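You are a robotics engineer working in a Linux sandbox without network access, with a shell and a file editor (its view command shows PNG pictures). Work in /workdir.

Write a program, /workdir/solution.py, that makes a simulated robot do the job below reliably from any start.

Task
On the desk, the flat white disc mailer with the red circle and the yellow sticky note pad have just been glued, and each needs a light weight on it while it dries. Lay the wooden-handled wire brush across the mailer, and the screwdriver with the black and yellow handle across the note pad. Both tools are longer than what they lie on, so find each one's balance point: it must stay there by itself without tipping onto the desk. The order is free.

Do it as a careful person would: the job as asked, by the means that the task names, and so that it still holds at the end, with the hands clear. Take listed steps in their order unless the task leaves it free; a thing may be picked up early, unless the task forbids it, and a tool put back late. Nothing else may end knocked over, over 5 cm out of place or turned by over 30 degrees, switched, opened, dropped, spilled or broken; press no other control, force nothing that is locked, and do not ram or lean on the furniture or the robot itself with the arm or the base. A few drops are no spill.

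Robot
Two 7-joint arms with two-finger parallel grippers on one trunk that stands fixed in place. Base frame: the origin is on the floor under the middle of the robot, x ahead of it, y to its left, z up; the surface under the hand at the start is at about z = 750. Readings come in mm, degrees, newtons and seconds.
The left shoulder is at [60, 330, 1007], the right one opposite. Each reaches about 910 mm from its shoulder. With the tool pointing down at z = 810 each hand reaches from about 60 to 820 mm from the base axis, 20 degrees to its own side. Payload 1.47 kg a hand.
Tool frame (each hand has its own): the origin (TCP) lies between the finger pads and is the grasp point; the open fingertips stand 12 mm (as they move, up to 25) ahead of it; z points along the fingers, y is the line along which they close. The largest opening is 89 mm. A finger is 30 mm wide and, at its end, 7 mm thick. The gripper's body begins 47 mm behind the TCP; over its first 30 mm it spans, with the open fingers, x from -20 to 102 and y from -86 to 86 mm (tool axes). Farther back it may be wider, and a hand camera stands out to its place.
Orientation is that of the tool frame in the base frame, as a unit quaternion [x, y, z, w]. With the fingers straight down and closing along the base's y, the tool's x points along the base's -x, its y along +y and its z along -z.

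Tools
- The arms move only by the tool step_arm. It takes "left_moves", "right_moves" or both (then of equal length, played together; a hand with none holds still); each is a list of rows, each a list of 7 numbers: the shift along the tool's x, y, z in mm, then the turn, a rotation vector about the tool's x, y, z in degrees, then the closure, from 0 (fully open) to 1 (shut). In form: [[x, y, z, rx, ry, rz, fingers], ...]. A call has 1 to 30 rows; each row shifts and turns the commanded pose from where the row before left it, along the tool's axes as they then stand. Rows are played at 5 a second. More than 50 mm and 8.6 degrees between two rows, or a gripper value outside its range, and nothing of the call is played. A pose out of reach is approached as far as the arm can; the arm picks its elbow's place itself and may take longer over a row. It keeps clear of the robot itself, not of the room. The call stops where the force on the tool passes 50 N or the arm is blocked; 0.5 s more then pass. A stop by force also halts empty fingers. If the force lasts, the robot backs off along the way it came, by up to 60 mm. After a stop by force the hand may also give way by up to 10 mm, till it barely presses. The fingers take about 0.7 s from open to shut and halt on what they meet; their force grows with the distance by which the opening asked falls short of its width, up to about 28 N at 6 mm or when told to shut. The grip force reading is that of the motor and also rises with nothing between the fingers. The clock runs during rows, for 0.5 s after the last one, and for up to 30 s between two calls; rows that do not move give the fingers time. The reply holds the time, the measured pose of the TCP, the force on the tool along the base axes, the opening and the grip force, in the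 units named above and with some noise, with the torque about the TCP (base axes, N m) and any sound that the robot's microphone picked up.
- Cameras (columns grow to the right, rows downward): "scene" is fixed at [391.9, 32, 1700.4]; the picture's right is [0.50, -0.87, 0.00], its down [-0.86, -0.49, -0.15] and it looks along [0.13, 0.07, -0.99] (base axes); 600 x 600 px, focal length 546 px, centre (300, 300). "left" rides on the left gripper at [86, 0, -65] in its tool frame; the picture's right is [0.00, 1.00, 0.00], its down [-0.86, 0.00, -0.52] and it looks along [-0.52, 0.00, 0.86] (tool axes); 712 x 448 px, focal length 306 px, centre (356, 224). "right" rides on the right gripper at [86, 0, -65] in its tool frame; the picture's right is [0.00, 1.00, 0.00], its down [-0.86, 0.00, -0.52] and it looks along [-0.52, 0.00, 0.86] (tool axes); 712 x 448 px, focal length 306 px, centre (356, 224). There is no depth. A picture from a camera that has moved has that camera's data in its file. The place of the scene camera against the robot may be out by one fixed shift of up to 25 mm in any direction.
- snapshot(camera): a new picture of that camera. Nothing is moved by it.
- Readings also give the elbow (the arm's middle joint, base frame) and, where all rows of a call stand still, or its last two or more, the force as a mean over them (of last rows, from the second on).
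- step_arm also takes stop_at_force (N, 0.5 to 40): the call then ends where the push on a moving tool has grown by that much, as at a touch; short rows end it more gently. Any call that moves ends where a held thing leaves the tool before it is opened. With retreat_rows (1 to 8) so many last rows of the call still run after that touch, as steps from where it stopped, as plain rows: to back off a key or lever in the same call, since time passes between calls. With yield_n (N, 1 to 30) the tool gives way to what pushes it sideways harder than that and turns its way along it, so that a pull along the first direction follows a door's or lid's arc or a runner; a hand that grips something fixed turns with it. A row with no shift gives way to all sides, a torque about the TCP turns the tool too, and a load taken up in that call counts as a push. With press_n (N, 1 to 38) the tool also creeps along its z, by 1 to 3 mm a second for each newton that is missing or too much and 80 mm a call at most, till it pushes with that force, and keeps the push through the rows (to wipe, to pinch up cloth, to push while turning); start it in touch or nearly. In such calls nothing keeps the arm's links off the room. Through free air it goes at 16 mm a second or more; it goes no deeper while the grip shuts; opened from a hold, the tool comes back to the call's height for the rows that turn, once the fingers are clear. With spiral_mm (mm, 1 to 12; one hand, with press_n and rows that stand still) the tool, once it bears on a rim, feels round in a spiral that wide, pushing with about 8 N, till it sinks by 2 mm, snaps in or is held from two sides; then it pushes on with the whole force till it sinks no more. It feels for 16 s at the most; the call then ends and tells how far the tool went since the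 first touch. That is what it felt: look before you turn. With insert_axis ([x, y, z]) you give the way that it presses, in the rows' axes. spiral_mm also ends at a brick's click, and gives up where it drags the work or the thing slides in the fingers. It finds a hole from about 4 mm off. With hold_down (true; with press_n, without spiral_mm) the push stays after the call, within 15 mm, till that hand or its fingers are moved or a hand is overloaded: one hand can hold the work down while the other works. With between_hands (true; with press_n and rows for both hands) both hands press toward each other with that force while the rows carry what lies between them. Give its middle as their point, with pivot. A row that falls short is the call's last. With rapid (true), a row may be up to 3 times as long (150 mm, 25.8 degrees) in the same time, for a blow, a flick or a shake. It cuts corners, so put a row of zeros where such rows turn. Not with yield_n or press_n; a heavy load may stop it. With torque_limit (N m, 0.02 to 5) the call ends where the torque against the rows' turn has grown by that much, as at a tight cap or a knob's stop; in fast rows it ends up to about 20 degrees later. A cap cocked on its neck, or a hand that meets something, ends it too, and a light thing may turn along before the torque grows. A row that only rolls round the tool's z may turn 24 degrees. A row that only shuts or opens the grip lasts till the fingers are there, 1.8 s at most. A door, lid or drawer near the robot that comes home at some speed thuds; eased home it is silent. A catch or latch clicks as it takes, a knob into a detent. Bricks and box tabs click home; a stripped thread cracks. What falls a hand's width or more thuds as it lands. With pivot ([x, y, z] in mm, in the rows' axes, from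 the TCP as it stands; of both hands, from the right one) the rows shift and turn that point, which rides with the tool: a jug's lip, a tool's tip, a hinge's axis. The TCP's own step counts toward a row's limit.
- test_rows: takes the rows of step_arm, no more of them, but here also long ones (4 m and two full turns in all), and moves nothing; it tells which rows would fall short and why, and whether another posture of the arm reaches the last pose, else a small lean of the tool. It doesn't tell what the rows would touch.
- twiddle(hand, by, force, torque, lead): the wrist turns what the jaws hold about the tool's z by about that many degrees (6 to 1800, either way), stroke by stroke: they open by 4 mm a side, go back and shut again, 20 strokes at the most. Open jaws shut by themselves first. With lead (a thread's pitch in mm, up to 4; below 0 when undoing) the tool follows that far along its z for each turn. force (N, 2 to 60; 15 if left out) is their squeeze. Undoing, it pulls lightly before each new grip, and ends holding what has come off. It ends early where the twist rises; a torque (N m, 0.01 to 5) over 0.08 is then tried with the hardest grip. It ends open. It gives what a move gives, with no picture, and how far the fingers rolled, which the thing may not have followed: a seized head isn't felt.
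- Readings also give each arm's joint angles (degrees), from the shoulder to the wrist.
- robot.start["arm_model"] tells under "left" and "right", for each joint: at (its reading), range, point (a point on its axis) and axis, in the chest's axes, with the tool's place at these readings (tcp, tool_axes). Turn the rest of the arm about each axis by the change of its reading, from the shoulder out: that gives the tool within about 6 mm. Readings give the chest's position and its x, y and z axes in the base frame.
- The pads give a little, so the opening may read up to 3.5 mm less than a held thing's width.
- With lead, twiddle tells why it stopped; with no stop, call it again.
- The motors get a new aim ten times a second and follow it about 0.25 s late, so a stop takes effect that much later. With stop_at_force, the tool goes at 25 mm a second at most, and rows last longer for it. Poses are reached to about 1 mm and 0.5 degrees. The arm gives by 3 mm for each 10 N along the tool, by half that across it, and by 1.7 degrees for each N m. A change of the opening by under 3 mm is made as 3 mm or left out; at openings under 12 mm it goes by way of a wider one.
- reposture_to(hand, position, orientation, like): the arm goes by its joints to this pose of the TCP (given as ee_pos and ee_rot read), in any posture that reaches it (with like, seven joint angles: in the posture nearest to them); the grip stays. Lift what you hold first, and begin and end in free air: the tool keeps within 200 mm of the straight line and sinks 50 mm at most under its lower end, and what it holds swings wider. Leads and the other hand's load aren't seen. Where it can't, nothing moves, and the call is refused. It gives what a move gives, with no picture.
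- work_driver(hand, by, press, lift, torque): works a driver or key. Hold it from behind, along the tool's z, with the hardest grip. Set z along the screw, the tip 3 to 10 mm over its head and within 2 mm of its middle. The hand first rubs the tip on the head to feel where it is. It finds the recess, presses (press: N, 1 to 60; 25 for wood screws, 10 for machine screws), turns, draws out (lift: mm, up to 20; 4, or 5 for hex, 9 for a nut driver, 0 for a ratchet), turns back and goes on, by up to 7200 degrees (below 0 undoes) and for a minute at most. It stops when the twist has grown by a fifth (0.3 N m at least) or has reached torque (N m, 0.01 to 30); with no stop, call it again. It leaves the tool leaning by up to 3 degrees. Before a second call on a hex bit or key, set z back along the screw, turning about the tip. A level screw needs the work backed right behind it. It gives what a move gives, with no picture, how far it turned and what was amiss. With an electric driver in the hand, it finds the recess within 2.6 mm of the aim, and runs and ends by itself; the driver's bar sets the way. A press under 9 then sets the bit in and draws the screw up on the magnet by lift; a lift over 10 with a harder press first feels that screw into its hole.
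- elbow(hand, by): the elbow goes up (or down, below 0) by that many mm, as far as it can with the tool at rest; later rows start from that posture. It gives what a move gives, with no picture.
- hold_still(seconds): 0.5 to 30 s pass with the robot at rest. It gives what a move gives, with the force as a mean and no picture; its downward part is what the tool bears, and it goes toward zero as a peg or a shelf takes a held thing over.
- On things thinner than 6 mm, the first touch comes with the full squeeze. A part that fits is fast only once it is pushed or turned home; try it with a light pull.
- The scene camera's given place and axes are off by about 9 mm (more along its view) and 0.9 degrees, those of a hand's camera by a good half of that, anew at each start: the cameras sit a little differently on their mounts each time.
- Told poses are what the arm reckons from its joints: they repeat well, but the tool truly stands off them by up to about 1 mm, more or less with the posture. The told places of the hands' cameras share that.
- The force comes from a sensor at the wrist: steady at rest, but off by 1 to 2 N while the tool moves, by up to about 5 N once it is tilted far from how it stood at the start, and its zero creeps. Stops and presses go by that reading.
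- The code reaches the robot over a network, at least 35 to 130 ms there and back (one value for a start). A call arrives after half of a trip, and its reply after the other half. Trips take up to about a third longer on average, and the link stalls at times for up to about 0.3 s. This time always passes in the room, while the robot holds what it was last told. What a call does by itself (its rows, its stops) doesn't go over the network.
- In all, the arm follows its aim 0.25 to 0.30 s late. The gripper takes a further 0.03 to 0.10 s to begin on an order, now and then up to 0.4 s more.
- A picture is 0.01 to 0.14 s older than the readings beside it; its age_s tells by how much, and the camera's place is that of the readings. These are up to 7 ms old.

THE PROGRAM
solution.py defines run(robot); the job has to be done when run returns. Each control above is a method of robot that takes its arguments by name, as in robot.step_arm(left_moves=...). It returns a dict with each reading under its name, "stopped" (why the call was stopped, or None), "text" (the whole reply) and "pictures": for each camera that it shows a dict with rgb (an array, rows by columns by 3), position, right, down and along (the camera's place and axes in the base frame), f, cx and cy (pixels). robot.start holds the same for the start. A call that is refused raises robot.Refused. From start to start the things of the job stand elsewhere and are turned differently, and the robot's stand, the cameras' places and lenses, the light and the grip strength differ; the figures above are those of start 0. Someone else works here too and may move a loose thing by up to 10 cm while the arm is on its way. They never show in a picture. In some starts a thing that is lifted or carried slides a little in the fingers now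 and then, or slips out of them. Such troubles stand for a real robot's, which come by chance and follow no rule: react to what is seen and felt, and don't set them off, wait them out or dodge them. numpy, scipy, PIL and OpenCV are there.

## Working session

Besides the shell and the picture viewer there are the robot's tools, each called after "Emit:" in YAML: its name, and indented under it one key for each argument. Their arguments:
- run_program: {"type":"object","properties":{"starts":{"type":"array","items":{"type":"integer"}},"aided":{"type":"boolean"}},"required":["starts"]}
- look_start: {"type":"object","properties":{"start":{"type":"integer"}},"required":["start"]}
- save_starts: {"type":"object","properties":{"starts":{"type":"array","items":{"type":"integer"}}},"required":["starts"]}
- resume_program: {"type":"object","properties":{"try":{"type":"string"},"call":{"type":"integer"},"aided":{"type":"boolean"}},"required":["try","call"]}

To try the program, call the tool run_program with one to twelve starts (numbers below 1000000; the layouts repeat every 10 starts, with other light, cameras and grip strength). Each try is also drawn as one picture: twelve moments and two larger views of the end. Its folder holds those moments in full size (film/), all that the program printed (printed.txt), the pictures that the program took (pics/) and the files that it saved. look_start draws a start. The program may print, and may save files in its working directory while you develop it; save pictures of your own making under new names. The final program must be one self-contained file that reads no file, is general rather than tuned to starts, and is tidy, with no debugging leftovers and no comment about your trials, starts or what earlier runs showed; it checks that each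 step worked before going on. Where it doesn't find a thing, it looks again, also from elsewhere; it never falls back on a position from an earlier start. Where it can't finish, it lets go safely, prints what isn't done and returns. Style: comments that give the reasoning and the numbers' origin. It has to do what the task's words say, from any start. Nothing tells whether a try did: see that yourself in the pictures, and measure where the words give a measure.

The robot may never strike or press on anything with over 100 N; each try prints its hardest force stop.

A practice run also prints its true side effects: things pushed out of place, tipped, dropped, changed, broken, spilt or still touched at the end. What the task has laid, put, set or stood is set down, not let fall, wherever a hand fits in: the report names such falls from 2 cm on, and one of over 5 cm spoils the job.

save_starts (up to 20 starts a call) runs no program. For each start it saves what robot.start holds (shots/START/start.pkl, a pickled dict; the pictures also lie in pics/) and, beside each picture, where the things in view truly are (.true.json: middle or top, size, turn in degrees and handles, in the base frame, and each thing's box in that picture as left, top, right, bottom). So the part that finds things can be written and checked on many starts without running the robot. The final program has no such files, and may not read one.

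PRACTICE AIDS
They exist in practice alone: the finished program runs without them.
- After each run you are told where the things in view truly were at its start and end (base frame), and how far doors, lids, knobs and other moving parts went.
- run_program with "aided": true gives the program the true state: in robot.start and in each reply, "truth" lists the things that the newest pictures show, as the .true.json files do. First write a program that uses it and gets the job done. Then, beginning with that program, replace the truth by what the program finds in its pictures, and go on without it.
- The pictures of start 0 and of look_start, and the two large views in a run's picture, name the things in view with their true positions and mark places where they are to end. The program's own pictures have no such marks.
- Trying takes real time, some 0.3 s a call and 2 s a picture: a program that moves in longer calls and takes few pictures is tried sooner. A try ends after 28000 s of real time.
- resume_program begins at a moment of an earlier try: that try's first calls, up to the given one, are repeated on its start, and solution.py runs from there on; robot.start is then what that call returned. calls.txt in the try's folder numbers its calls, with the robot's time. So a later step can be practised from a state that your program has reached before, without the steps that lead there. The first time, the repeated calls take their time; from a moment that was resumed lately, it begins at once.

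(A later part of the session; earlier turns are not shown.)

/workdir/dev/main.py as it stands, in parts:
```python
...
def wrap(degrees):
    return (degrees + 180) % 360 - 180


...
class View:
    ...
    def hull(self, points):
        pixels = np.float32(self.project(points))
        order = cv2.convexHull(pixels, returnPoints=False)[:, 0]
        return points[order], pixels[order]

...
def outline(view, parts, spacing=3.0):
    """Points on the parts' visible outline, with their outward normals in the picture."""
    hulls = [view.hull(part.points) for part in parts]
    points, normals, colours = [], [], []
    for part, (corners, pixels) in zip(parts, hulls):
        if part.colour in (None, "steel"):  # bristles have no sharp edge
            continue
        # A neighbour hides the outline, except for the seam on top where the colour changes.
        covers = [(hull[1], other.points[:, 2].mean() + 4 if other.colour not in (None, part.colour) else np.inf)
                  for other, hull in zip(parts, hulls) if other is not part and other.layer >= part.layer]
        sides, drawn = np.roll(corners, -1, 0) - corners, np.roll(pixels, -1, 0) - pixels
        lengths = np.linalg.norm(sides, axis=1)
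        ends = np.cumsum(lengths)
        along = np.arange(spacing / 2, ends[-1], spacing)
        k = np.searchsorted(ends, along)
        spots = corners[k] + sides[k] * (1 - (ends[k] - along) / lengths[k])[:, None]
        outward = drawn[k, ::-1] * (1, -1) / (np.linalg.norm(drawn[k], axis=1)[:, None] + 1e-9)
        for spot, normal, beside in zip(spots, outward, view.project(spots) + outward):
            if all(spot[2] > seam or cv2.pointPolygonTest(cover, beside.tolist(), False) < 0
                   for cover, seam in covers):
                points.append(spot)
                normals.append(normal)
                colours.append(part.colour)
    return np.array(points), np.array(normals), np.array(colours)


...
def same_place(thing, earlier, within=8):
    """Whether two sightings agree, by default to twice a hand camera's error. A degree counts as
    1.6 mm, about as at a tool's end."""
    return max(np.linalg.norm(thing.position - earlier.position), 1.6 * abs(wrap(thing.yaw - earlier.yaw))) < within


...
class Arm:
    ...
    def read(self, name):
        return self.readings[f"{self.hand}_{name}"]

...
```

```bash
cd /workdir && sed -n 420,800p dev/main.py
```

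```text
    if shape is MIXER and best:
        best.yaw = wrap(2 * best.yaw) / 2  # the stripe looks the same both ways; the knobs face us
    return best


class SlideWatch:
    """A held tool stands still in the hand camera's pictures, unless it slides in the fingers.
    `drop` is how far it has sunk between them, `sag` how far its lowest point has."""

    def __init__(self, view, tool, grip_x):
        """Note its edges as they show in the view, and where each possible slide would take them."""
        points, normals, colours = outline(view, tool.parts(), 1.5)
        # Each point goes to the best edge within 8 pixels, so that the model's errors drop out.
        nudges = np.arange(-8, 8.5, 0.5)[:, None, None]
        strength, _ = edge_evidence(view, view.project(points) + nudges * normals, normals, colours, 1.5)
        nudge, plain = nudges[strength.argmax(0), 0] * normals, strength.max(0) >= 0.3 * strength.max()
        drops, slopes = np.array(list(product(range(-4, 30), np.arange(-0.3, 0.31, 0.015)))).T

        def slid(spots):
            sinking = drops[:, None] + np.outer(slopes, tool.local(spots)[:, 0] - grip_x)
            return spots - sinking[..., None] * UP

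        self.edges = (view.project(slid(points)) + nudge)[:, plain], normals[plain], colours[plain]
        lowest = slid(np.vstack([part.points for part in tool.parts()]))[..., 2].min(1)
        self.slides = np.c_[drops, tool.position[2] - lowest]
        self.drop = self.sag = 0.0

    def update(self, view):
        strength, _ = edge_evidence(view, *self.edges, 1.5)
        self.drop, self.sag = self.slides[strength.mean(1).argmax()]


# ---------------------------------------------------------------------------------------------
# Planning

class Pose(namedtuple("Pose", "position turn lean bank", defaults=(0, 0))):
    """A hand that points down. `turn` is the direction of its camera's side; `lean` tips the
    fingers toward that side, about the line along which they close, and `bank` across it."""

    def rotation(self):
        return Rotation.from_euler("ZXY", (self.turn, self.bank, -self.lean), degrees=True).as_matrix() @ DOWN

    def shifted(self, shift):
        return self._replace(position=self.position + shift)

    def at_height(self, z):
        return self.shifted((z - self.position[2]) * UP)


class Grasp(namedtuple("Grasp", "hand x width cost flip lean height")):
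    """A hold across a tool at its `x`, with the TCP `height` over its underside; `flip` is 180
    with the camera on the handle's side."""

    def pose(self, tool):
        """Where the lean doesn't give enough reach, the hand banks too. The tool rolls along with
        it, and the brush would topple at about 26 degrees."""
        for bank in (0, 6, -6, 12, -12, 18, -18):
            pose = Pose(tool.at((self.x, 0, self.height)), tool.yaw + self.flip, self.lean, bank)
            if spare_reach(self.hand, pose.at_height(DESK + self.height + HOVER)) > 8:
                break
        return pose


class Obstacle:
    """A part as an upright prism."""

    def __init__(self, part):
        self.sides = ConvexHull(part.points[:, :2]).equations
        self.bottom, self.top = part.points[:, 2].min(), part.points[:, 2].max()

    def gap(self, points):
        """The least distance of the points from it, seen from above; below 0 inside it."""
        return (points[:, :2] @ self.sides[:, :2].T + self.sides[:, 2]).max(1).min(initial=np.inf)


def obstacles_of(things):
    return [Obstacle(part) for thing in things for part in thing.parts()]


# The fingertips stand 23 mm ahead of the TCP, so at this height they clear the desk by 6. Held
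# that deep and carried low, a brush that slips down stays upright between the fingers.
GRIP_HEIGHT = 29
HEADROOM = 10  # between a carried tool and what it passes over
BERTH = 22     # between a carried tool and what it passes by: room for the opened fingers
HOVER = 50     # over a grasp: the fingertips clear the tool, and the camera sees all around it
SLACK = 16     # the open fingers' room round a tool: 8 mm a side, three times a hand camera's error


def shoulder(hand):
    return np.array([60, 330 * SIDES[hand], 1007.0])


def heading(hand, position):
    x, y, _ = position - shoulder(hand)
    return np.degrees(np.arctan2(y, x))


def twist(hand, pose):
    """About what the last joint reads: 0 with the camera away from the shoulder, ends at 175."""
    return wrap(pose.turn - heading(hand, pose.position))


def spare_reach(hand, pose):
    """How far the arm is from full stretch. By the arm's model the wrist joint lies 247 mm behind
    the TCP and 76 toward the shoulder, and at most 649 from the shoulder."""
    axis = pose.rotation()[:, 2]
    flange = pose.position - 247 * axis - shoulder(hand)
    outward = flange - (flange @ axis) * axis
    return 649 - np.linalg.norm(flange - 76 * outward / np.linalg.norm(outward))


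def within_reach(hand, pose):
    """A pose to look from, drawn toward the shoulder as far as need be."""
    inward = -rot_z(heading(hand, pose.position))[:, 0]
    while spare_reach(hand, pose) < 20:
        pose = pose.shifted(10 * inward)
    return pose


@cache
def footprint(shape):
    """Points round a tool, about 15 mm apart."""
    points = []
    for part in shape.parts:
        hull = cv2.approxPolyDP(cv2.convexHull(np.float32(part.points[:, :2])), 1.0, True)[:, 0]
        for a, b in zip(hull, np.roll(hull, -1, 0)):
            points.extend(np.linspace(a, b, int(np.linalg.norm(b - a) / 15) + 1, endpoint=False))
    return np.c_[points, np.zeros(len(points))]


def slant_on_pad(tool, pad):
    """By how much the screwdriver's tip is turned toward the curl, from lying alongside it."""
    return np.degrees(np.arcsin(np.sin(np.radians(pad.yaw - tool.yaw))))


def is_over(tool, base):
    return np.abs(base.local(tool.balance_point())[:2]).max() < base.shape.parts[0].points.max()


def lies_well(tool, base):
    """Whether the tool's balance point is well inside the base's flat face, clear of any curl:
    the places of places_on(), with some 8 mm and 8 degrees to spare."""
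    x, y, _ = base.local(tool.balance_point())
    if base.shape is PAD:
        ahead = x if abs(wrap(tool.yaw - base.yaw)) < 90 else -x
        return -16 < ahead < 28 and 0 < y < 28 and -23 < slant_on_pad(tool, base) < 50
    return max(abs(x), abs(y)) < 40


def places_on(base, shape):
    """Ways to lay the tool across its base, each with a cost."""
    if base.shape is MAILER:
        for yaw in range(0, 360, 10):
            yield Thing.pinned(shape, (shape.balance, 0, 0), base.at(MAILER.top * UP), yaw), 0
        return
    # On the curl the handle would roll or tip onto the desk, so it goes alongside, down the
    # middle of the flat strip (y from -14 to 38). The thin shaft can be turned farther toward the
    # curl than the thick butt. Only the handle bears, and it ends 10 mm past the balance point,
    # so that point goes 6 mm past the pad's middle; up to 14 more either way still leave it 18
    # from the edge.
    for slant, end, slide in product((-15, -5, 5, 15, 25, 35, 42), (1, -1), (0, -7, 7, -14, 14)):
        yaw = base.yaw + 90 - end * (90 + slant)
        spot = base.at((slide, 13 + abs(slant) / 14, PAD.top))
        cost = ((slant - 10) / 7) ** 2 + (slide / 3) ** 2
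        yield Thing.pinned(shape, (shape.balance - 6, 0, 0), spot, yaw), cost


def on_desk(thing, others, margin):
    """Whether the thing's weight is that far inside the desk's edges, if the mixer tells them."""
    places = [other.local(thing.balance_point()) for other in others if other.shape is MIXER]
    return all(x > DESK_FRONT + margin and y < DESK_LEFT - margin for x, y, _ in places)


def route(tool, goal, grip_x, others):
    """A carried tool's lowest way to the goal, and its underside's height on it. The way is a list
    of legs, and each of those a list of stops between which no part moves over 25 mm."""
    pivot = (grip_x, 0, 0)
    rim = np.vstack([footprint(tool.shape), pivot + box((-15, 15), (-31, 31), [0])])  # with the fingers
    ends = np.vstack([tool.at(rim), goal.at(rim)])
    # The berth is narrower for a thing that the tool begins or ends close to.
    berths = {obstacle: np.clip(obstacle.gap(ends) - 4, 0, BERTH)
              for obstacle in obstacles_of(others) if obstacle.bottom < DESK + 100}

    def leg(first, last):
        way, turn = last.at(pivot) - first.at(pivot), wrap(last.yaw - first.yaw)
        travel = np.linalg.norm(way) + np.radians(abs(turn)) * np.abs(rim - pivot).max()
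        return [Thing.pinned(tool.shape, pivot, first.at(pivot) + share * way, first.yaw + share * turn)
                for share in np.linspace(0, 1, int(travel / 25) + 2)[1:]]

    def through(*corners):
        legs = [leg(*pair) for pair in zip(corners, corners[1:])]
        swept = np.vstack([ends] + [stop.at(rim) for stops in legs for stop in stops])
        tops = [obstacle.top for obstacle, berth in berths.items() if obstacle.gap(swept) < berth]
        return legs, max(tops, default=DESK) + HEADROOM

    # It goes straight and turns all along. If that takes it over more than the bases, it turns on
    # one spot instead, on the line or beside it.
    best, way = through(tool, goal), goal.at(pivot) - tool.at(pivot)
    across = np.cross(UP, way) / (np.linalg.norm(way) + 1)
    for aside, share in product((0, 30, -30, 60, -60), (0, 0.25, 0.5, 0.75, 1, -0.25, -0.5)):
        if best[1] <= DESK + 22 + HEADROOM:
            break
        spot = tool.at(pivot) + share * way + aside * across
        turning = [Thing.pinned(tool.shape, pivot, spot, end.yaw) for end in (tool, goal)]
        if all(on_desk(each, others, 30) for each in turning):
            best = min(best, through(tool, *turning, goal), key=lambda option: option[1])
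    return best


def rests(tool, base, others):
    """Where the tool can be laid, each with a cost: on its base or, as a last resort, on the desk
    on the way there, where another grasp or the other hand can take it over."""
    way = (base.position - tool.balance_point()) * (1, 1, 0)
    foot = np.array([*tool.position[:2], DESK])
    places = list(places_on(base, tool.shape))
    places += [(Thing(tool.shape, foot + share * way, tool.yaw), 600 - 200 * share)
               for share in (0, 0.15, 0.3, 0.45, 0.6)]
    rim, around, under = footprint(tool.shape), obstacles_of(others), obstacles_of([base])
    for place, cost in places:
        shunned = around if place.position[2] > DESK else around + under
        room = min((obstacle.gap(place.at(rim)) for obstacle in shunned), default=np.inf)
        cost += 0.5 * np.clip(18 - room, 0, 60) ** 2  # touching costs 160, 12 mm overlap 450
        yield place, cost + 0.08 * abs(wrap(place.yaw - tool.yaw))


def crowding(pose, opening, obstacles):
    """By how many mm the hand comes closer than 3 to the things that stand as high as it."""
    half = opening / 2
    sections = (((-15, 0, 15), half + 7, 23), ((-10, 10), half + 14, 11), ((-14, 14), half + 30, -20),  # fingers
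                ((-20, 40, 102), half + 45, -47), ((-50, 50), 50, -150))  # body with camera, wrist
    hand = np.vstack([box(xs, (-y, y), [z]) for xs, y, z in sections]) @ pose.rotation().T + pose.position
    return sum(max(0, 3 - obstacle.gap(hand[hand[:, 2] < obstacle.top])) for obstacle in obstacles)


def strain(grasp, tool, obstacles):
    """What it costs the arm to hold the tool there and to hover over it; infinite if it can't."""
    pose = grasp.pose(tool)
    spare = spare_reach(grasp.hand, pose.shifted(HOVER * UP))
    wrist = abs(twist(grasp.hand, pose))
    if spare < 6 or wrist > 145:
        return np.inf
    return (max(0, 25 - spare) + 0.3 * max(0, wrist - 90) + 8 * abs(pose.bank)
            + 3 * crowding(pose, grasp.width + SLACK, obstacles))


def all_grasps(tool):
    """A lean lengthens the reach; beyond 24 degrees the wrist would come down to the high desk.
    On the thin shaft, the camera has to be on the handle's side to see a slide."""
    return [Grasp(hand, x, width, cost, flip, lean, GRIP_HEIGHT) for hand, (x, width, cost), flip, lean
            in product(SIDES, tool.shape.grips, (0, 180), (0, 8, 16, 24)) if flip or width > 10]


def choose(tool, base, others, grasps):
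    """The cheapest pair of one of the grasps and a place to lay the tool."""
    obstacles = obstacles_of(others + [base])
    options = sorted(rests(tool, base, others), key=lambda option: option[1])

    @cache
    def carrying(place):
        return 0.5 * (route(tool, place, tool.shape.grips[0][0], others + [base])[1] - DESK - 20)

    best, least = None, np.inf
    for grasp in grasps:
        picking = grasp.cost + 0.04 * grasp.lean ** 2 + strain(grasp, tool, obstacles)
        start = grasp.pose(tool)
        for place, laying in options:
            if picking + laying >= least:
                break
            end = grasp.pose(place)
            swing = heading(grasp.hand, end.position) - heading(grasp.hand, start.position)
            if abs(twist(grasp.hand, end) - twist(grasp.hand, start) + swing) > 180:
                continue  # the wrist would have to turn the tool the long way round
            cost = picking + laying + strain(grasp, place, obstacles)
            if cost < least and cost + carrying(place) < least:
                best, least = (grasp, place), cost + carrying(place)
    if best is None:
        raise Trouble(f"no hand can get at the {tool.shape.name}")
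    return best


# ---------------------------------------------------------------------------------------------
# Moving

# A touch: well above the 1 to 2 N by which the force reading is off while the hand moves.
TOUCH = 4.0
CLEAR_HEIGHT = DESK + 220  # from here up, the fingers are above the high desk and the mixer's leads
PAUSE = [[0] * 6] * 2      # two still rows, in which the arm or the fingers catch up


class Arm:
    """One arm with its fingers and its camera."""

    def __init__(self, robot, hand):
        self.robot, self.hand, self.readings = robot, hand, robot.start
        self.opening = OPEN
        self.mount_error, self.cast = np.zeros(3), 0.0
        self.parked = False
        side = SIDES[hand]
        # Parked, the arm is out of the scene camera's view of the desk and its own camera faces
        # the floor. It comes in through `gate`, well above and beside the high desk on the left
        # (top at z = 955). The joint angles are those of the postures with the elbow on top.
        self.home = Pose(np.array([280.0, 450 * side, 1080]), -60 * side), (-29, -43, 0, 134, 0, 89, -89)
        self.gate = Pose(np.array([470.0, 100 * side, 1030]), -29 * side), (29, 0, 0, 108, 0, 72, 0)

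    def read(self, name):
        return self.readings[f"{self.hand}_{name}"]

    def frame(self):
        return np.array(self.read("ee_pos"), float), Rotation.from_quat(self.read("ee_rot")).as_matrix()

    def pose(self):
        """The measured pose, its turn counted the way the last joint is wound."""
        position, rotation = self.frame()
        turn, bank, tilt = Rotation.from_matrix(rotation @ DOWN).as_euler("ZXY", degrees=True)
        wound = heading(self.hand, position) + SIDES[self.hand] * self.read("joint angles")[6]
        return Pose(position, wound + wrap(turn - wound), -tilt, bank)

    def holds(self):
        if self.readings.get("stopped"):  # fingers that have just lost a thing are still closing
            self.play(PAUSE)
        return self.opening == 0 and self.read("grip_width") > 2

    def play(self, steps, **limits):
        """Play rows of any number at the present opening; tell why they stopped, if they did."""
        rows = [[*map(float, step), 1 - self.opening / OPEN] for step in steps]
        for first in range(0, len(rows), 30):
            self.readings = self.robot.step_arm(**{f"{self.hand}_moves": rows[first:first + 30]}, **limits)
            if self.readings["stopped"]:
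                return self.readings["stopped"]
        return None

    def steps_to(self, goal, pace):
        """A straight way at `pace` mm a row."""
        start, rotation = self.pose(), self.frame()[1]
        way = goal.position - start.position
        goal = goal._replace(turn=heading(self.hand, goal.position) + twist(self.hand, goal))
        angles = np.subtract(goal[1:], start[1:])
        count = int(max(np.linalg.norm(way) / pace, np.linalg.norm(angles) / min(7, 2 + pace / 6))) + 1
        steps = []
        for share in np.arange(1, count + 1) / count:
            after = Pose(None, *(start[1:] + share * angles)).rotation()
            spin = Rotation.from_matrix(rotation.T @ after).as_rotvec(degrees=True)
            steps.append([*(way / count) @ rotation, *spin])
            rotation = after
        return steps + PAUSE

    def move(self, goal, pace=35):
        if self.parked:
            self.reposture(*self.gate)
            self.parked = False
        stopped = self.play(self.steps_to(goal, pace))
        if stopped or np.linalg.norm(self.pose().position - goal.position) > 6:
            raise Trouble(f"the {self.hand} hand did not arrive ({stopped or 'out of reach'})")

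    def lower(self, goal, pace, force=TOUCH):
        """Go down until a touch or the goal; tell how far above the goal that left the hand."""
        self.play(self.steps_to(goal, pace), stop_at_force=force)
        return self.pose().position[2] - goal.position[2]

    def grip(self, opening):
        self.opening = opening
        self.play(PAUSE)

    def reposture(self, pose, joints):
        orientation = Rotation.from_matrix(pose.rotation()).as_quat()
        try:
            self.readings = self.robot.reposture_to(hand=self.hand, position=pose.position.tolist(),
                                                    orientation=orientation.tolist(), like=list(joints))
        except self.robot.Refused:  # any posture will do, then
            self.play(self.steps_to(pose, 35))
        if self.readings["stopped"]:
            raise Trouble(f"the {self.hand} arm was stopped ({self.readings['stopped']})")

    def rise(self, height=CLEAR_HEIGHT):
        """Go straight up to that height, or as nearly straight as the reach allows. The fingers
        open with the next move."""
        pose = self.pose()
        if pose.position[2] < height - 5:
            self.play(self.steps_to(within_reach(self.hand, pose.at_height(height)), 25))
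        self.opening = OPEN
```

```bash
cd /workdir && sed -n 800,1150p dev/main.py
```

```text
    def park(self):
        if not self.parked:
            self.rise()
            self.play(self.steps_to(self.gate[0], 35))
            self.reposture(*self.home)
            self.parked = True

    def prepare(self):
        """Park from the start pose, and set the camera right."""
        self.rise(self.home[0].position[2])
        self.reposture(*self.home)
        self.parked = True
        self.calibrate()

    def touch_down(self, height):
        """Lower the held tool till it bears, and tell how far the TCP is then over the height at
        which it should. At 1.2 mm a row the stop's delay adds no more than about 5 N."""
        # A tool that has slid askew touches early. 10 N then turn it level between the fingers.
        for force in (TOUCH, 10):
            if self.holds() and self.pose().position[2] > height + 4:
                self.lower(self.pose().at_height(height - 4), pace=1.2, force=force)
        return self.pose().position[2] - height

    def let_go(self):
        """Open by 4 mm a side, as wider fingers would meet the pad's curl, and draw back."""
        self.grip(min(OPEN, self.read("grip_width") + 8))
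        self.play(self.steps_to(self.pose().shifted(HOVER * UP), 8))

    def get_free(self):
        """After trouble: set down whatever is still held, where it is."""
        if self.holds():
            self.touch_down(DESK + GRIP_HEIGHT)
            self.let_go()

    def look(self):
        picture = self.robot.snapshot(camera=self.hand)["pictures"][self.hand]
        position, rotation = self.frame()
        view = View(picture, rotation @ self.mount_error, self.cast)
        view.hide(finger_parts(position, rotation, self.read("grip_width")))
        return view

    def calibrate(self):
        """The camera sits some 5 mm off its told place. Find the shift that puts the fingers'
        outlines where the picture shows them, and take its colour cast from their tint."""
        view, (position, rotation) = self.look(), self.frame()
        # Rows: two across the line of sight to the fingertips, and one along it.
        axes = Rotation.from_euler("y", 45, degrees=True).as_matrix()
        best = 0.4  # fingers against a plain ground fit with 0.5 or more
        for guess in product((-8, 0, 8), (-8, 0, 8), [0]):
            error = guess @ axes
            for reach, span in ((4, 3), (1.5, 1.5), (0.5, 1.2)):
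                fingers = finger_parts(position - rotation @ error, rotation, self.read("grip_width"))
                points, normals, _ = outline(view, fingers, 1.5)
                steps = grid(reach, reach, 3 * reach) @ axes
                pixels = view.project(points - (steps @ rotation.T)[:, None])
                fits = np.tanh(5 * view.contrast(pixels, span * normals)).mean(1)
                error = error + steps[fits.argmax()]
            if fits.max() > best:
                best, self.mount_error = fits.max(), error
                plates = view.mask(part for part in fingers if part.colour) > 0
                self.cast = np.median(view.tint[plates], 0) - FINGER_TINT


# ---------------------------------------------------------------------------------------------
# The job

LOOK_LEAN = 20  # turns the slanted hand camera to look nearly straight down
GOES = 18       # in all: a slippery tool may be lost several times in a row


class Worker:
    def __init__(self, robot):
        self.robot = robot
        self.arms = {hand: Arm(robot, hand) for hand in SIDES}
        self.known = {}                 # by name, where each thing was last seen
        self.scene_error = np.zeros(3)  # how far the scene camera is off its told place
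        self.curl_lead = 0.0            # by how much the pad's known curl has fitted best so far
        self.misses = []                # (tool, x) of each grip that failed

    def others(self, *things):
        names = [thing.shape.name for thing in things]
        return [thing for name, thing in self.known.items() if name not in names]

    def use(self, hand):
        """That arm, with the other one out of its way."""
        for arm in self.arms.values():
            if arm.hand != hand:
                arm.park()
        return self.arms[hand]

    def plan(self, tool, base):
        """A grasp and a place. A grip that has failed twice, as the tool lies, is not tried again."""
        failed = [x for earlier, x in self.misses if same_place(tool, earlier)]
        grasps = [grasp for grasp in all_grasps(tool) if failed.count(grasp.x) < 2]
        return choose(tool, base, self.others(tool, base), grasps)

    def plausible(self, thing):
        """Rule out patches of floor, and the mailer's corners, which pass for an overexposed pad:
        the real one's middle can't come closer to the mailer's than 113 mm."""
        mailer = self.known.get(MAILER.name)
        if thing.shape is PAD and mailer and np.linalg.norm(thing.position - mailer.position) < 90:
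            return False
        return on_desk(thing, self.others(thing), -10)

    def spot(self, view, shape, hint=None):
        """Find the thing in the view and note where it is."""
        thing = find(view, shape, hint, self.plausible)
        if thing is None:
            return None
        if shape is PAD:
            thing = replace(turned_like(thing, self.known.get(PAD.name, thing)), score=thing.score)
        if shape in BASES:
            # A tool lies on its base or on the desk: slide it along the line of sight to that height.
            base = self.known.get(BASES[shape].name)
            floor = DESK + (base.shape.top if base and is_over(thing, base) else 0)
            sight = thing.position - view.position
            place = thing.position + sight * (floor - thing.position[2]) / sight[2]
            thing = refine(view, replace(thing, position=place))
        self.known[shape.name] = thing
        return thing

    def scene(self):
        for arm in self.arms.values():
            arm.park()
        return View(self.robot.snapshot(camera="scene")["pictures"]["scene"], self.scene_error)

    def survey(self):
        """Look over the desk; tell which tools are seen on their bases. Each thing that is found
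        is blanked out, so that it neither spoils the fit of its base nor passes for another."""
        view, seen = self.scene(), {}
        for shape in (SCREWDRIVER, BRUSH, MAILER, PAD):
            seen[shape] = self.spot(view, shape)
            if seen[shape]:
                view.hide(part for part in seen[shape].parts() if part.colour)
        return [tool for tool, base in BASES.items()
                if seen[tool] and seen[base] and is_over(seen[tool], seen[base])]

    def look_down(self, place, hand=None, turn=None):
        arm = self.use(hand or ("left" if place[1] > 0 else "right"))
        turn = heading(arm.hand, place) if turn is None else turn
        arm.rise()
        arm.move(within_reach(arm.hand, Pose(place, turn, LOOK_LEAN).at_height(CLEAR_HEIGHT)))
        return arm.look()

    def inspect(self, shape, hand=None, turn=None):
        """Find the thing with a hand camera: where it was last seen, else all over the desk."""
        hint = self.known.get(shape.name)
        thing = hint and self.spot(self.look_down(hint.at(shape.middle), hand, turn), shape, hint)
        for y, x in product((-380, -130, 100), (400, 640)):
            if not thing:
                hint = self.spot(self.look_down(np.array([x, y, DESK])), shape)
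                thing = hint and self.spot(self.look_down(hint.at(shape.middle)), shape, hint)
        if not thing:
            self.known.pop(shape.name, None)
            raise Trouble(f"the {shape.name} is nowhere to be seen")
        return thing

    def take_bearings(self):
        """Set the cameras right: the hands' by their fingers, the scene's by the mixer."""
        for arm in self.arms.values():
            arm.prepare()
        rough = self.spot(self.scene(), MIXER)
        exact = self.inspect(MIXER, turn=0)
        if rough and np.linalg.norm(exact.position - rough.position) < 70:
            self.scene_error = exact.position - rough.position

    def find_curl(self, arm, pad):
        """Which of the pad's sides is curled shows only from close by and at a slant. Look from
        one side after another till one answer fits clearly best."""
        options, totals = [], np.array([self.curl_lead, 0, 0, 0])
        obstacles = obstacles_of(self.others(pad))
        for aside in (0, 70, -70):
            turn = heading(arm.hand, pad.position) + aside
            pose = Pose(pad.position + rot_z(turn) @ (35, 0, 85), turn)
            while crowding(pose, OPEN, obstacles):
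                pose = pose.shifted(20 * UP)
            arm.move(within_reach(arm.hand, pose))
            view = arm.look()
            view.hide(self.known[SCREWDRIVER.name].parts())
            pad = self.spot(view, PAD, pad) or pad  # with the curl on a wrong side, it may not fit
            fits = [refine(view, twin) for twin in twins(pad)]
            if max(fit.score for fit in fits) > FOUND:
                options, totals = fits, totals + [fit.score for fit in fits]
                if np.diff(np.sort(totals))[-1] > 0.06:
                    break
        if not options:
            raise Trouble("the note pad does not show from close by")
        self.curl_lead = min(np.diff(np.sort(totals))[-1], 0.05)  # a clear look can still overrule it
        self.known[PAD.name] = options[totals.argmax()]
        return self.known[PAD.name]

    def reach_for(self, shape, base):
        """Hover over the tool till two looks agree on its place. Tell how to grip it, where it is
        and where to lay it."""
        tool, agreed = self.known[shape.name], False
        for _ in range(6):
            grasp, place = self.plan(tool, base)
            arm, hover = self.use(grasp.hand), grasp.pose(tool).shifted(HOVER * UP)
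            if np.linalg.norm((arm.pose().position - hover.position)[:2]) > 150:
                arm.rise()
                arm.move(within_reach(arm.hand, hover.at_height(CLEAR_HEIGHT)))
            arm.opening = grasp.width + SLACK
            arm.move(hover, pace=25)
            if agreed:
                return grasp, tool, place
            seen = find(arm.look(), shape, tool, self.plausible)
            if not (seen and same_place(seen, tool, 25)):  # from so close, a part may pass for another
                seen = self.inspect(shape, arm.hand, hover.turn)
            tool, agreed = seen, same_place(seen, tool) and seen.shape.grips == tool.shape.grips
        raise Trouble(f"the {shape.name} is seen in another place at every look")

    def take_hold(self, grasp, tool):
        """Come down round the tool and grip it; tell the grasp as it came out."""
        arm = self.arms[grasp.hand]
        self.misses.append((tool, grasp.x))  # till it has worked
        short = arm.lower(grasp.pose(tool), pace=5)
        if short > 8:  # higher, the pads would miss the screwdriver's widest part
            raise Trouble(f"the fingers met something on the way down to the {tool.shape.name}")
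        if arm.readings["stopped"]:  # a finger stands on a base, and reaches 2 mm farther as it shuts
            grasp = grasp._replace(height=grasp.height + short + 3)
            arm.move(grasp.pose(tool))
        arm.grip(0)
        if not -5 < arm.read("grip_width") - grasp.width < 10:  # a tool that lies aslant is wider
            raise Trouble(f"the fingers did not close on the {tool.shape.name} as planned")
        self.misses.pop()
        return grasp._replace(width=arm.read("grip_width"))

    def carry(self, grasp, tool, goal, watch):
        """Take the held tool to above the goal, and return the views on the way. A tool that has
        slid down would shove light things along unfelt, so near them it is looked at after each
        step, and raised by as much as it sags."""
        arm, rim, obstacles = self.arms[grasp.hand], footprint(tool.shape), obstacles_of(self.others(tool))
        legs, height = route(tool, goal, grasp.x, self.others(tool))

        def in_the_open(stop):
            return all(obstacle.top > height or obstacle.gap(stop.at(rim)) > BERTH for obstacle in obstacles)

        stops = [stop for leg in legs for stop, after in zip(leg, leg[1:] + [None])
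                 if after is None or not in_the_open(after)]
        views = []
        for stop in [tool] + stops:
            lifted = replace(stop, position=np.array([*stop.position[:2], height + watch.sag]))
            arm.move(grasp.pose(lifted), pace=7 if stop is tool else 14)
            self.known[tool.shape.name] = stop
            views.append(arm.look())
            watch.update(views[-1])
            views[-1].hide(lifted.parts())
            # Past a drop of 14 the pads hold only its top edge. A lesser slide calls for a new grip
            # only in the open: put down half on a base, the brush would topple.
            if (abs(arm.read("grip_width") - grasp.width) > 5 or watch.drop > 14
                    or watch.sag > (6 if in_the_open(stop) else 30)):
                raise Trouble(f"the {tool.shape.name} slid in the fingers")
            if height + watch.sag > lifted.position[2] + 2:
                arm.move(grasp.pose(lifted).at_height(height + watch.sag + grasp.height), pace=7)
        return views

    def moved_to(self, base, views):
        """Where the base has gone, if anywhere, by the last of the views that shows it. A held
        tool hides much of it, so what counts is a far better fit than at its known place."""
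        for view in reversed(views):
            score = refine(view, base).score
            moved = find(view, base.shape, base, self.plausible, 0.1 + 1.5 * score)
            if moved or score > 0.12:
                return moved
        return None

    def bring(self, grasp, tool, place, base):
        """Carry the tool to its place, following the base if that was moved, and set it down."""
        arm = self.arms[grasp.hand]
        watch = SlideWatch(arm.look(), tool, grasp.x)
        views = self.carry(grasp, tool, place, watch)
        for _ in range(3):
            moved = is_over(place, base) and self.moved_to(base, views)
            if not moved:
                break
            base = self.known[base.shape.name] = moved
            _, goal = choose(place, base, self.others(tool, base), [grasp])
            views, place = self.carry(grasp, place, goal, watch), goal
        excess = arm.touch_down(place.position[2] + grasp.height)
        watch.update(arm.look())
        # It bears within 2 mm of where it should. Let go on something higher, it could roll anywhere.
        if excess > max(watch.sag, 0) + 6 and arm.holds():
            self.carry(grasp, place, tool, watch)
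            raise Trouble(f"something lay where the {tool.shape.name} was to go")
        arm.let_go()

    def verify(self, shape, hand=None, turn=None):
        """Look whether the tool lies on its base by itself."""
        tool, base = self.known[shape.name], self.known[BASES[shape].name]
        view = self.look_down(tool.at(shape.middle), hand, turn)
        tool = self.spot(view, shape, tool)
        if tool:
            view.hide(tool.parts())
        base = self.spot(view, base.shape, base)
        if not (tool and base and lies_well(tool, base)):
            raise Trouble(f"the {shape.name} is not seen to lie well")

    def lay(self, shape):
        """One go at laying one tool."""
        tool, base = (self.known.get(each.name) or self.inspect(each) for each in (shape, BASES[shape]))
        grasp, _ = self.plan(tool, base)
        base = self.inspect(base.shape, grasp.hand)
        if base.shape is PAD:
            base = self.find_curl(self.use(grasp.hand), base)
        if not lies_well(self.inspect(shape, grasp.hand, grasp.pose(tool).turn), base):
            grasp, tool, place = self.reach_for(shape, base)
            self.bring(self.take_hold(grasp, tool), tool, place, base)
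        self.verify(shape, grasp.hand, grasp.pose(self.known[shape.name]).turn)

    def attempt(self, step, *arguments):
        """Tell whether the step worked; if not, say why and get the hands free."""
        try:
            step(*arguments)
            return True
        except Trouble as trouble:
            print(f"Setback: {trouble}.")
            for arm in self.arms.values():
                arm.get_free()
            return False

    def review(self, undone):
        """Survey the desk. A laid tool that doesn't show on its base gets a closer look, and
        counts as undone again if that fails too."""
        shown = self.survey()
        undone += [tool for tool in BASES if tool not in undone + shown and not self.attempt(self.verify, tool)]

    def work(self):
        """Lay the tools; tell which are left undone. They take turns after three goes, as one may
        be in the other's way."""
        undone = list(BASES)
        self.attempt(self.take_bearings)
        self.attempt(self.review, undone)
        for go in range(GOES):
            tool = undone[go // 3 % len(undone)]
            if self.attempt(self.lay, tool):
                undone.remove(tool)
            self.attempt(self.review, undone)
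            if not undone:
                break
        for arm in self.arms.values():
            self.attempt(arm.park)
        return undone


def run(robot):
    undone = Worker(robot).work()
    for tool, base in BASES.items():
        print(f"{'Not done' if tool in undone else 'Done'}: the {tool.name} across the {base.name}.")
```

```bash
cd /workdir && python3 - <<'E'
p='dev/main.py'; s=open(p).read()
def rep(a,b):
    global s
    assert s.count(a)==1,a
    s=s.replace(a,b)
rep("""        covers = [(hull[1], other.points[:, 2].mean() + 4 if other.colour not in (None, part.colour) else np.inf)
""","""        covers = [(hull[1], np.inf if other.colour in (None, part.colour) else other.points[:, 2].mean() + 4)
""")
rep("""    return max(np.linalg.norm(thing.position - earlier.position), 1.6 * abs(wrap(thing.yaw - earlier.yaw))) < within
""","""    shift, turn = np.linalg.norm(thing.position - earlier.position), abs(wrap(thing.yaw - earlier.yaw))
    return max(shift, 1.6 * turn) < within
""")
rep("""    sections = (((-15, 0, 15), half + 7, 23), ((-10, 10), half + 14, 11), ((-14, 14), half + 30, -20),  # fingers
                ((-20, 40, 102), half + 45, -47), ((-50, 50), 50, -150))  # body with camera, wrist
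""","""    # (xs, y, z) in the tool frame: the fingers' tips, ribs and links, the body with its camera, the wrist
    sections = (((-15, 0, 15), half + 7, 23), ((-10, 10), half + 14, 11), ((-14, 14), half + 30, -20),
                ((-20, 40, 102), half + 45, -47), ((-50, 50), 50, -150))
""")
open(p,'w').write(s)
E
awk 'length>112 {print FILENAME": "FNR": "length}' dev/main.py; cp dev/main.py dev/main_v7.py; cp dev/main.py solution.py; python3 -c "import solution; print('ok')"
```

```text
ok
```

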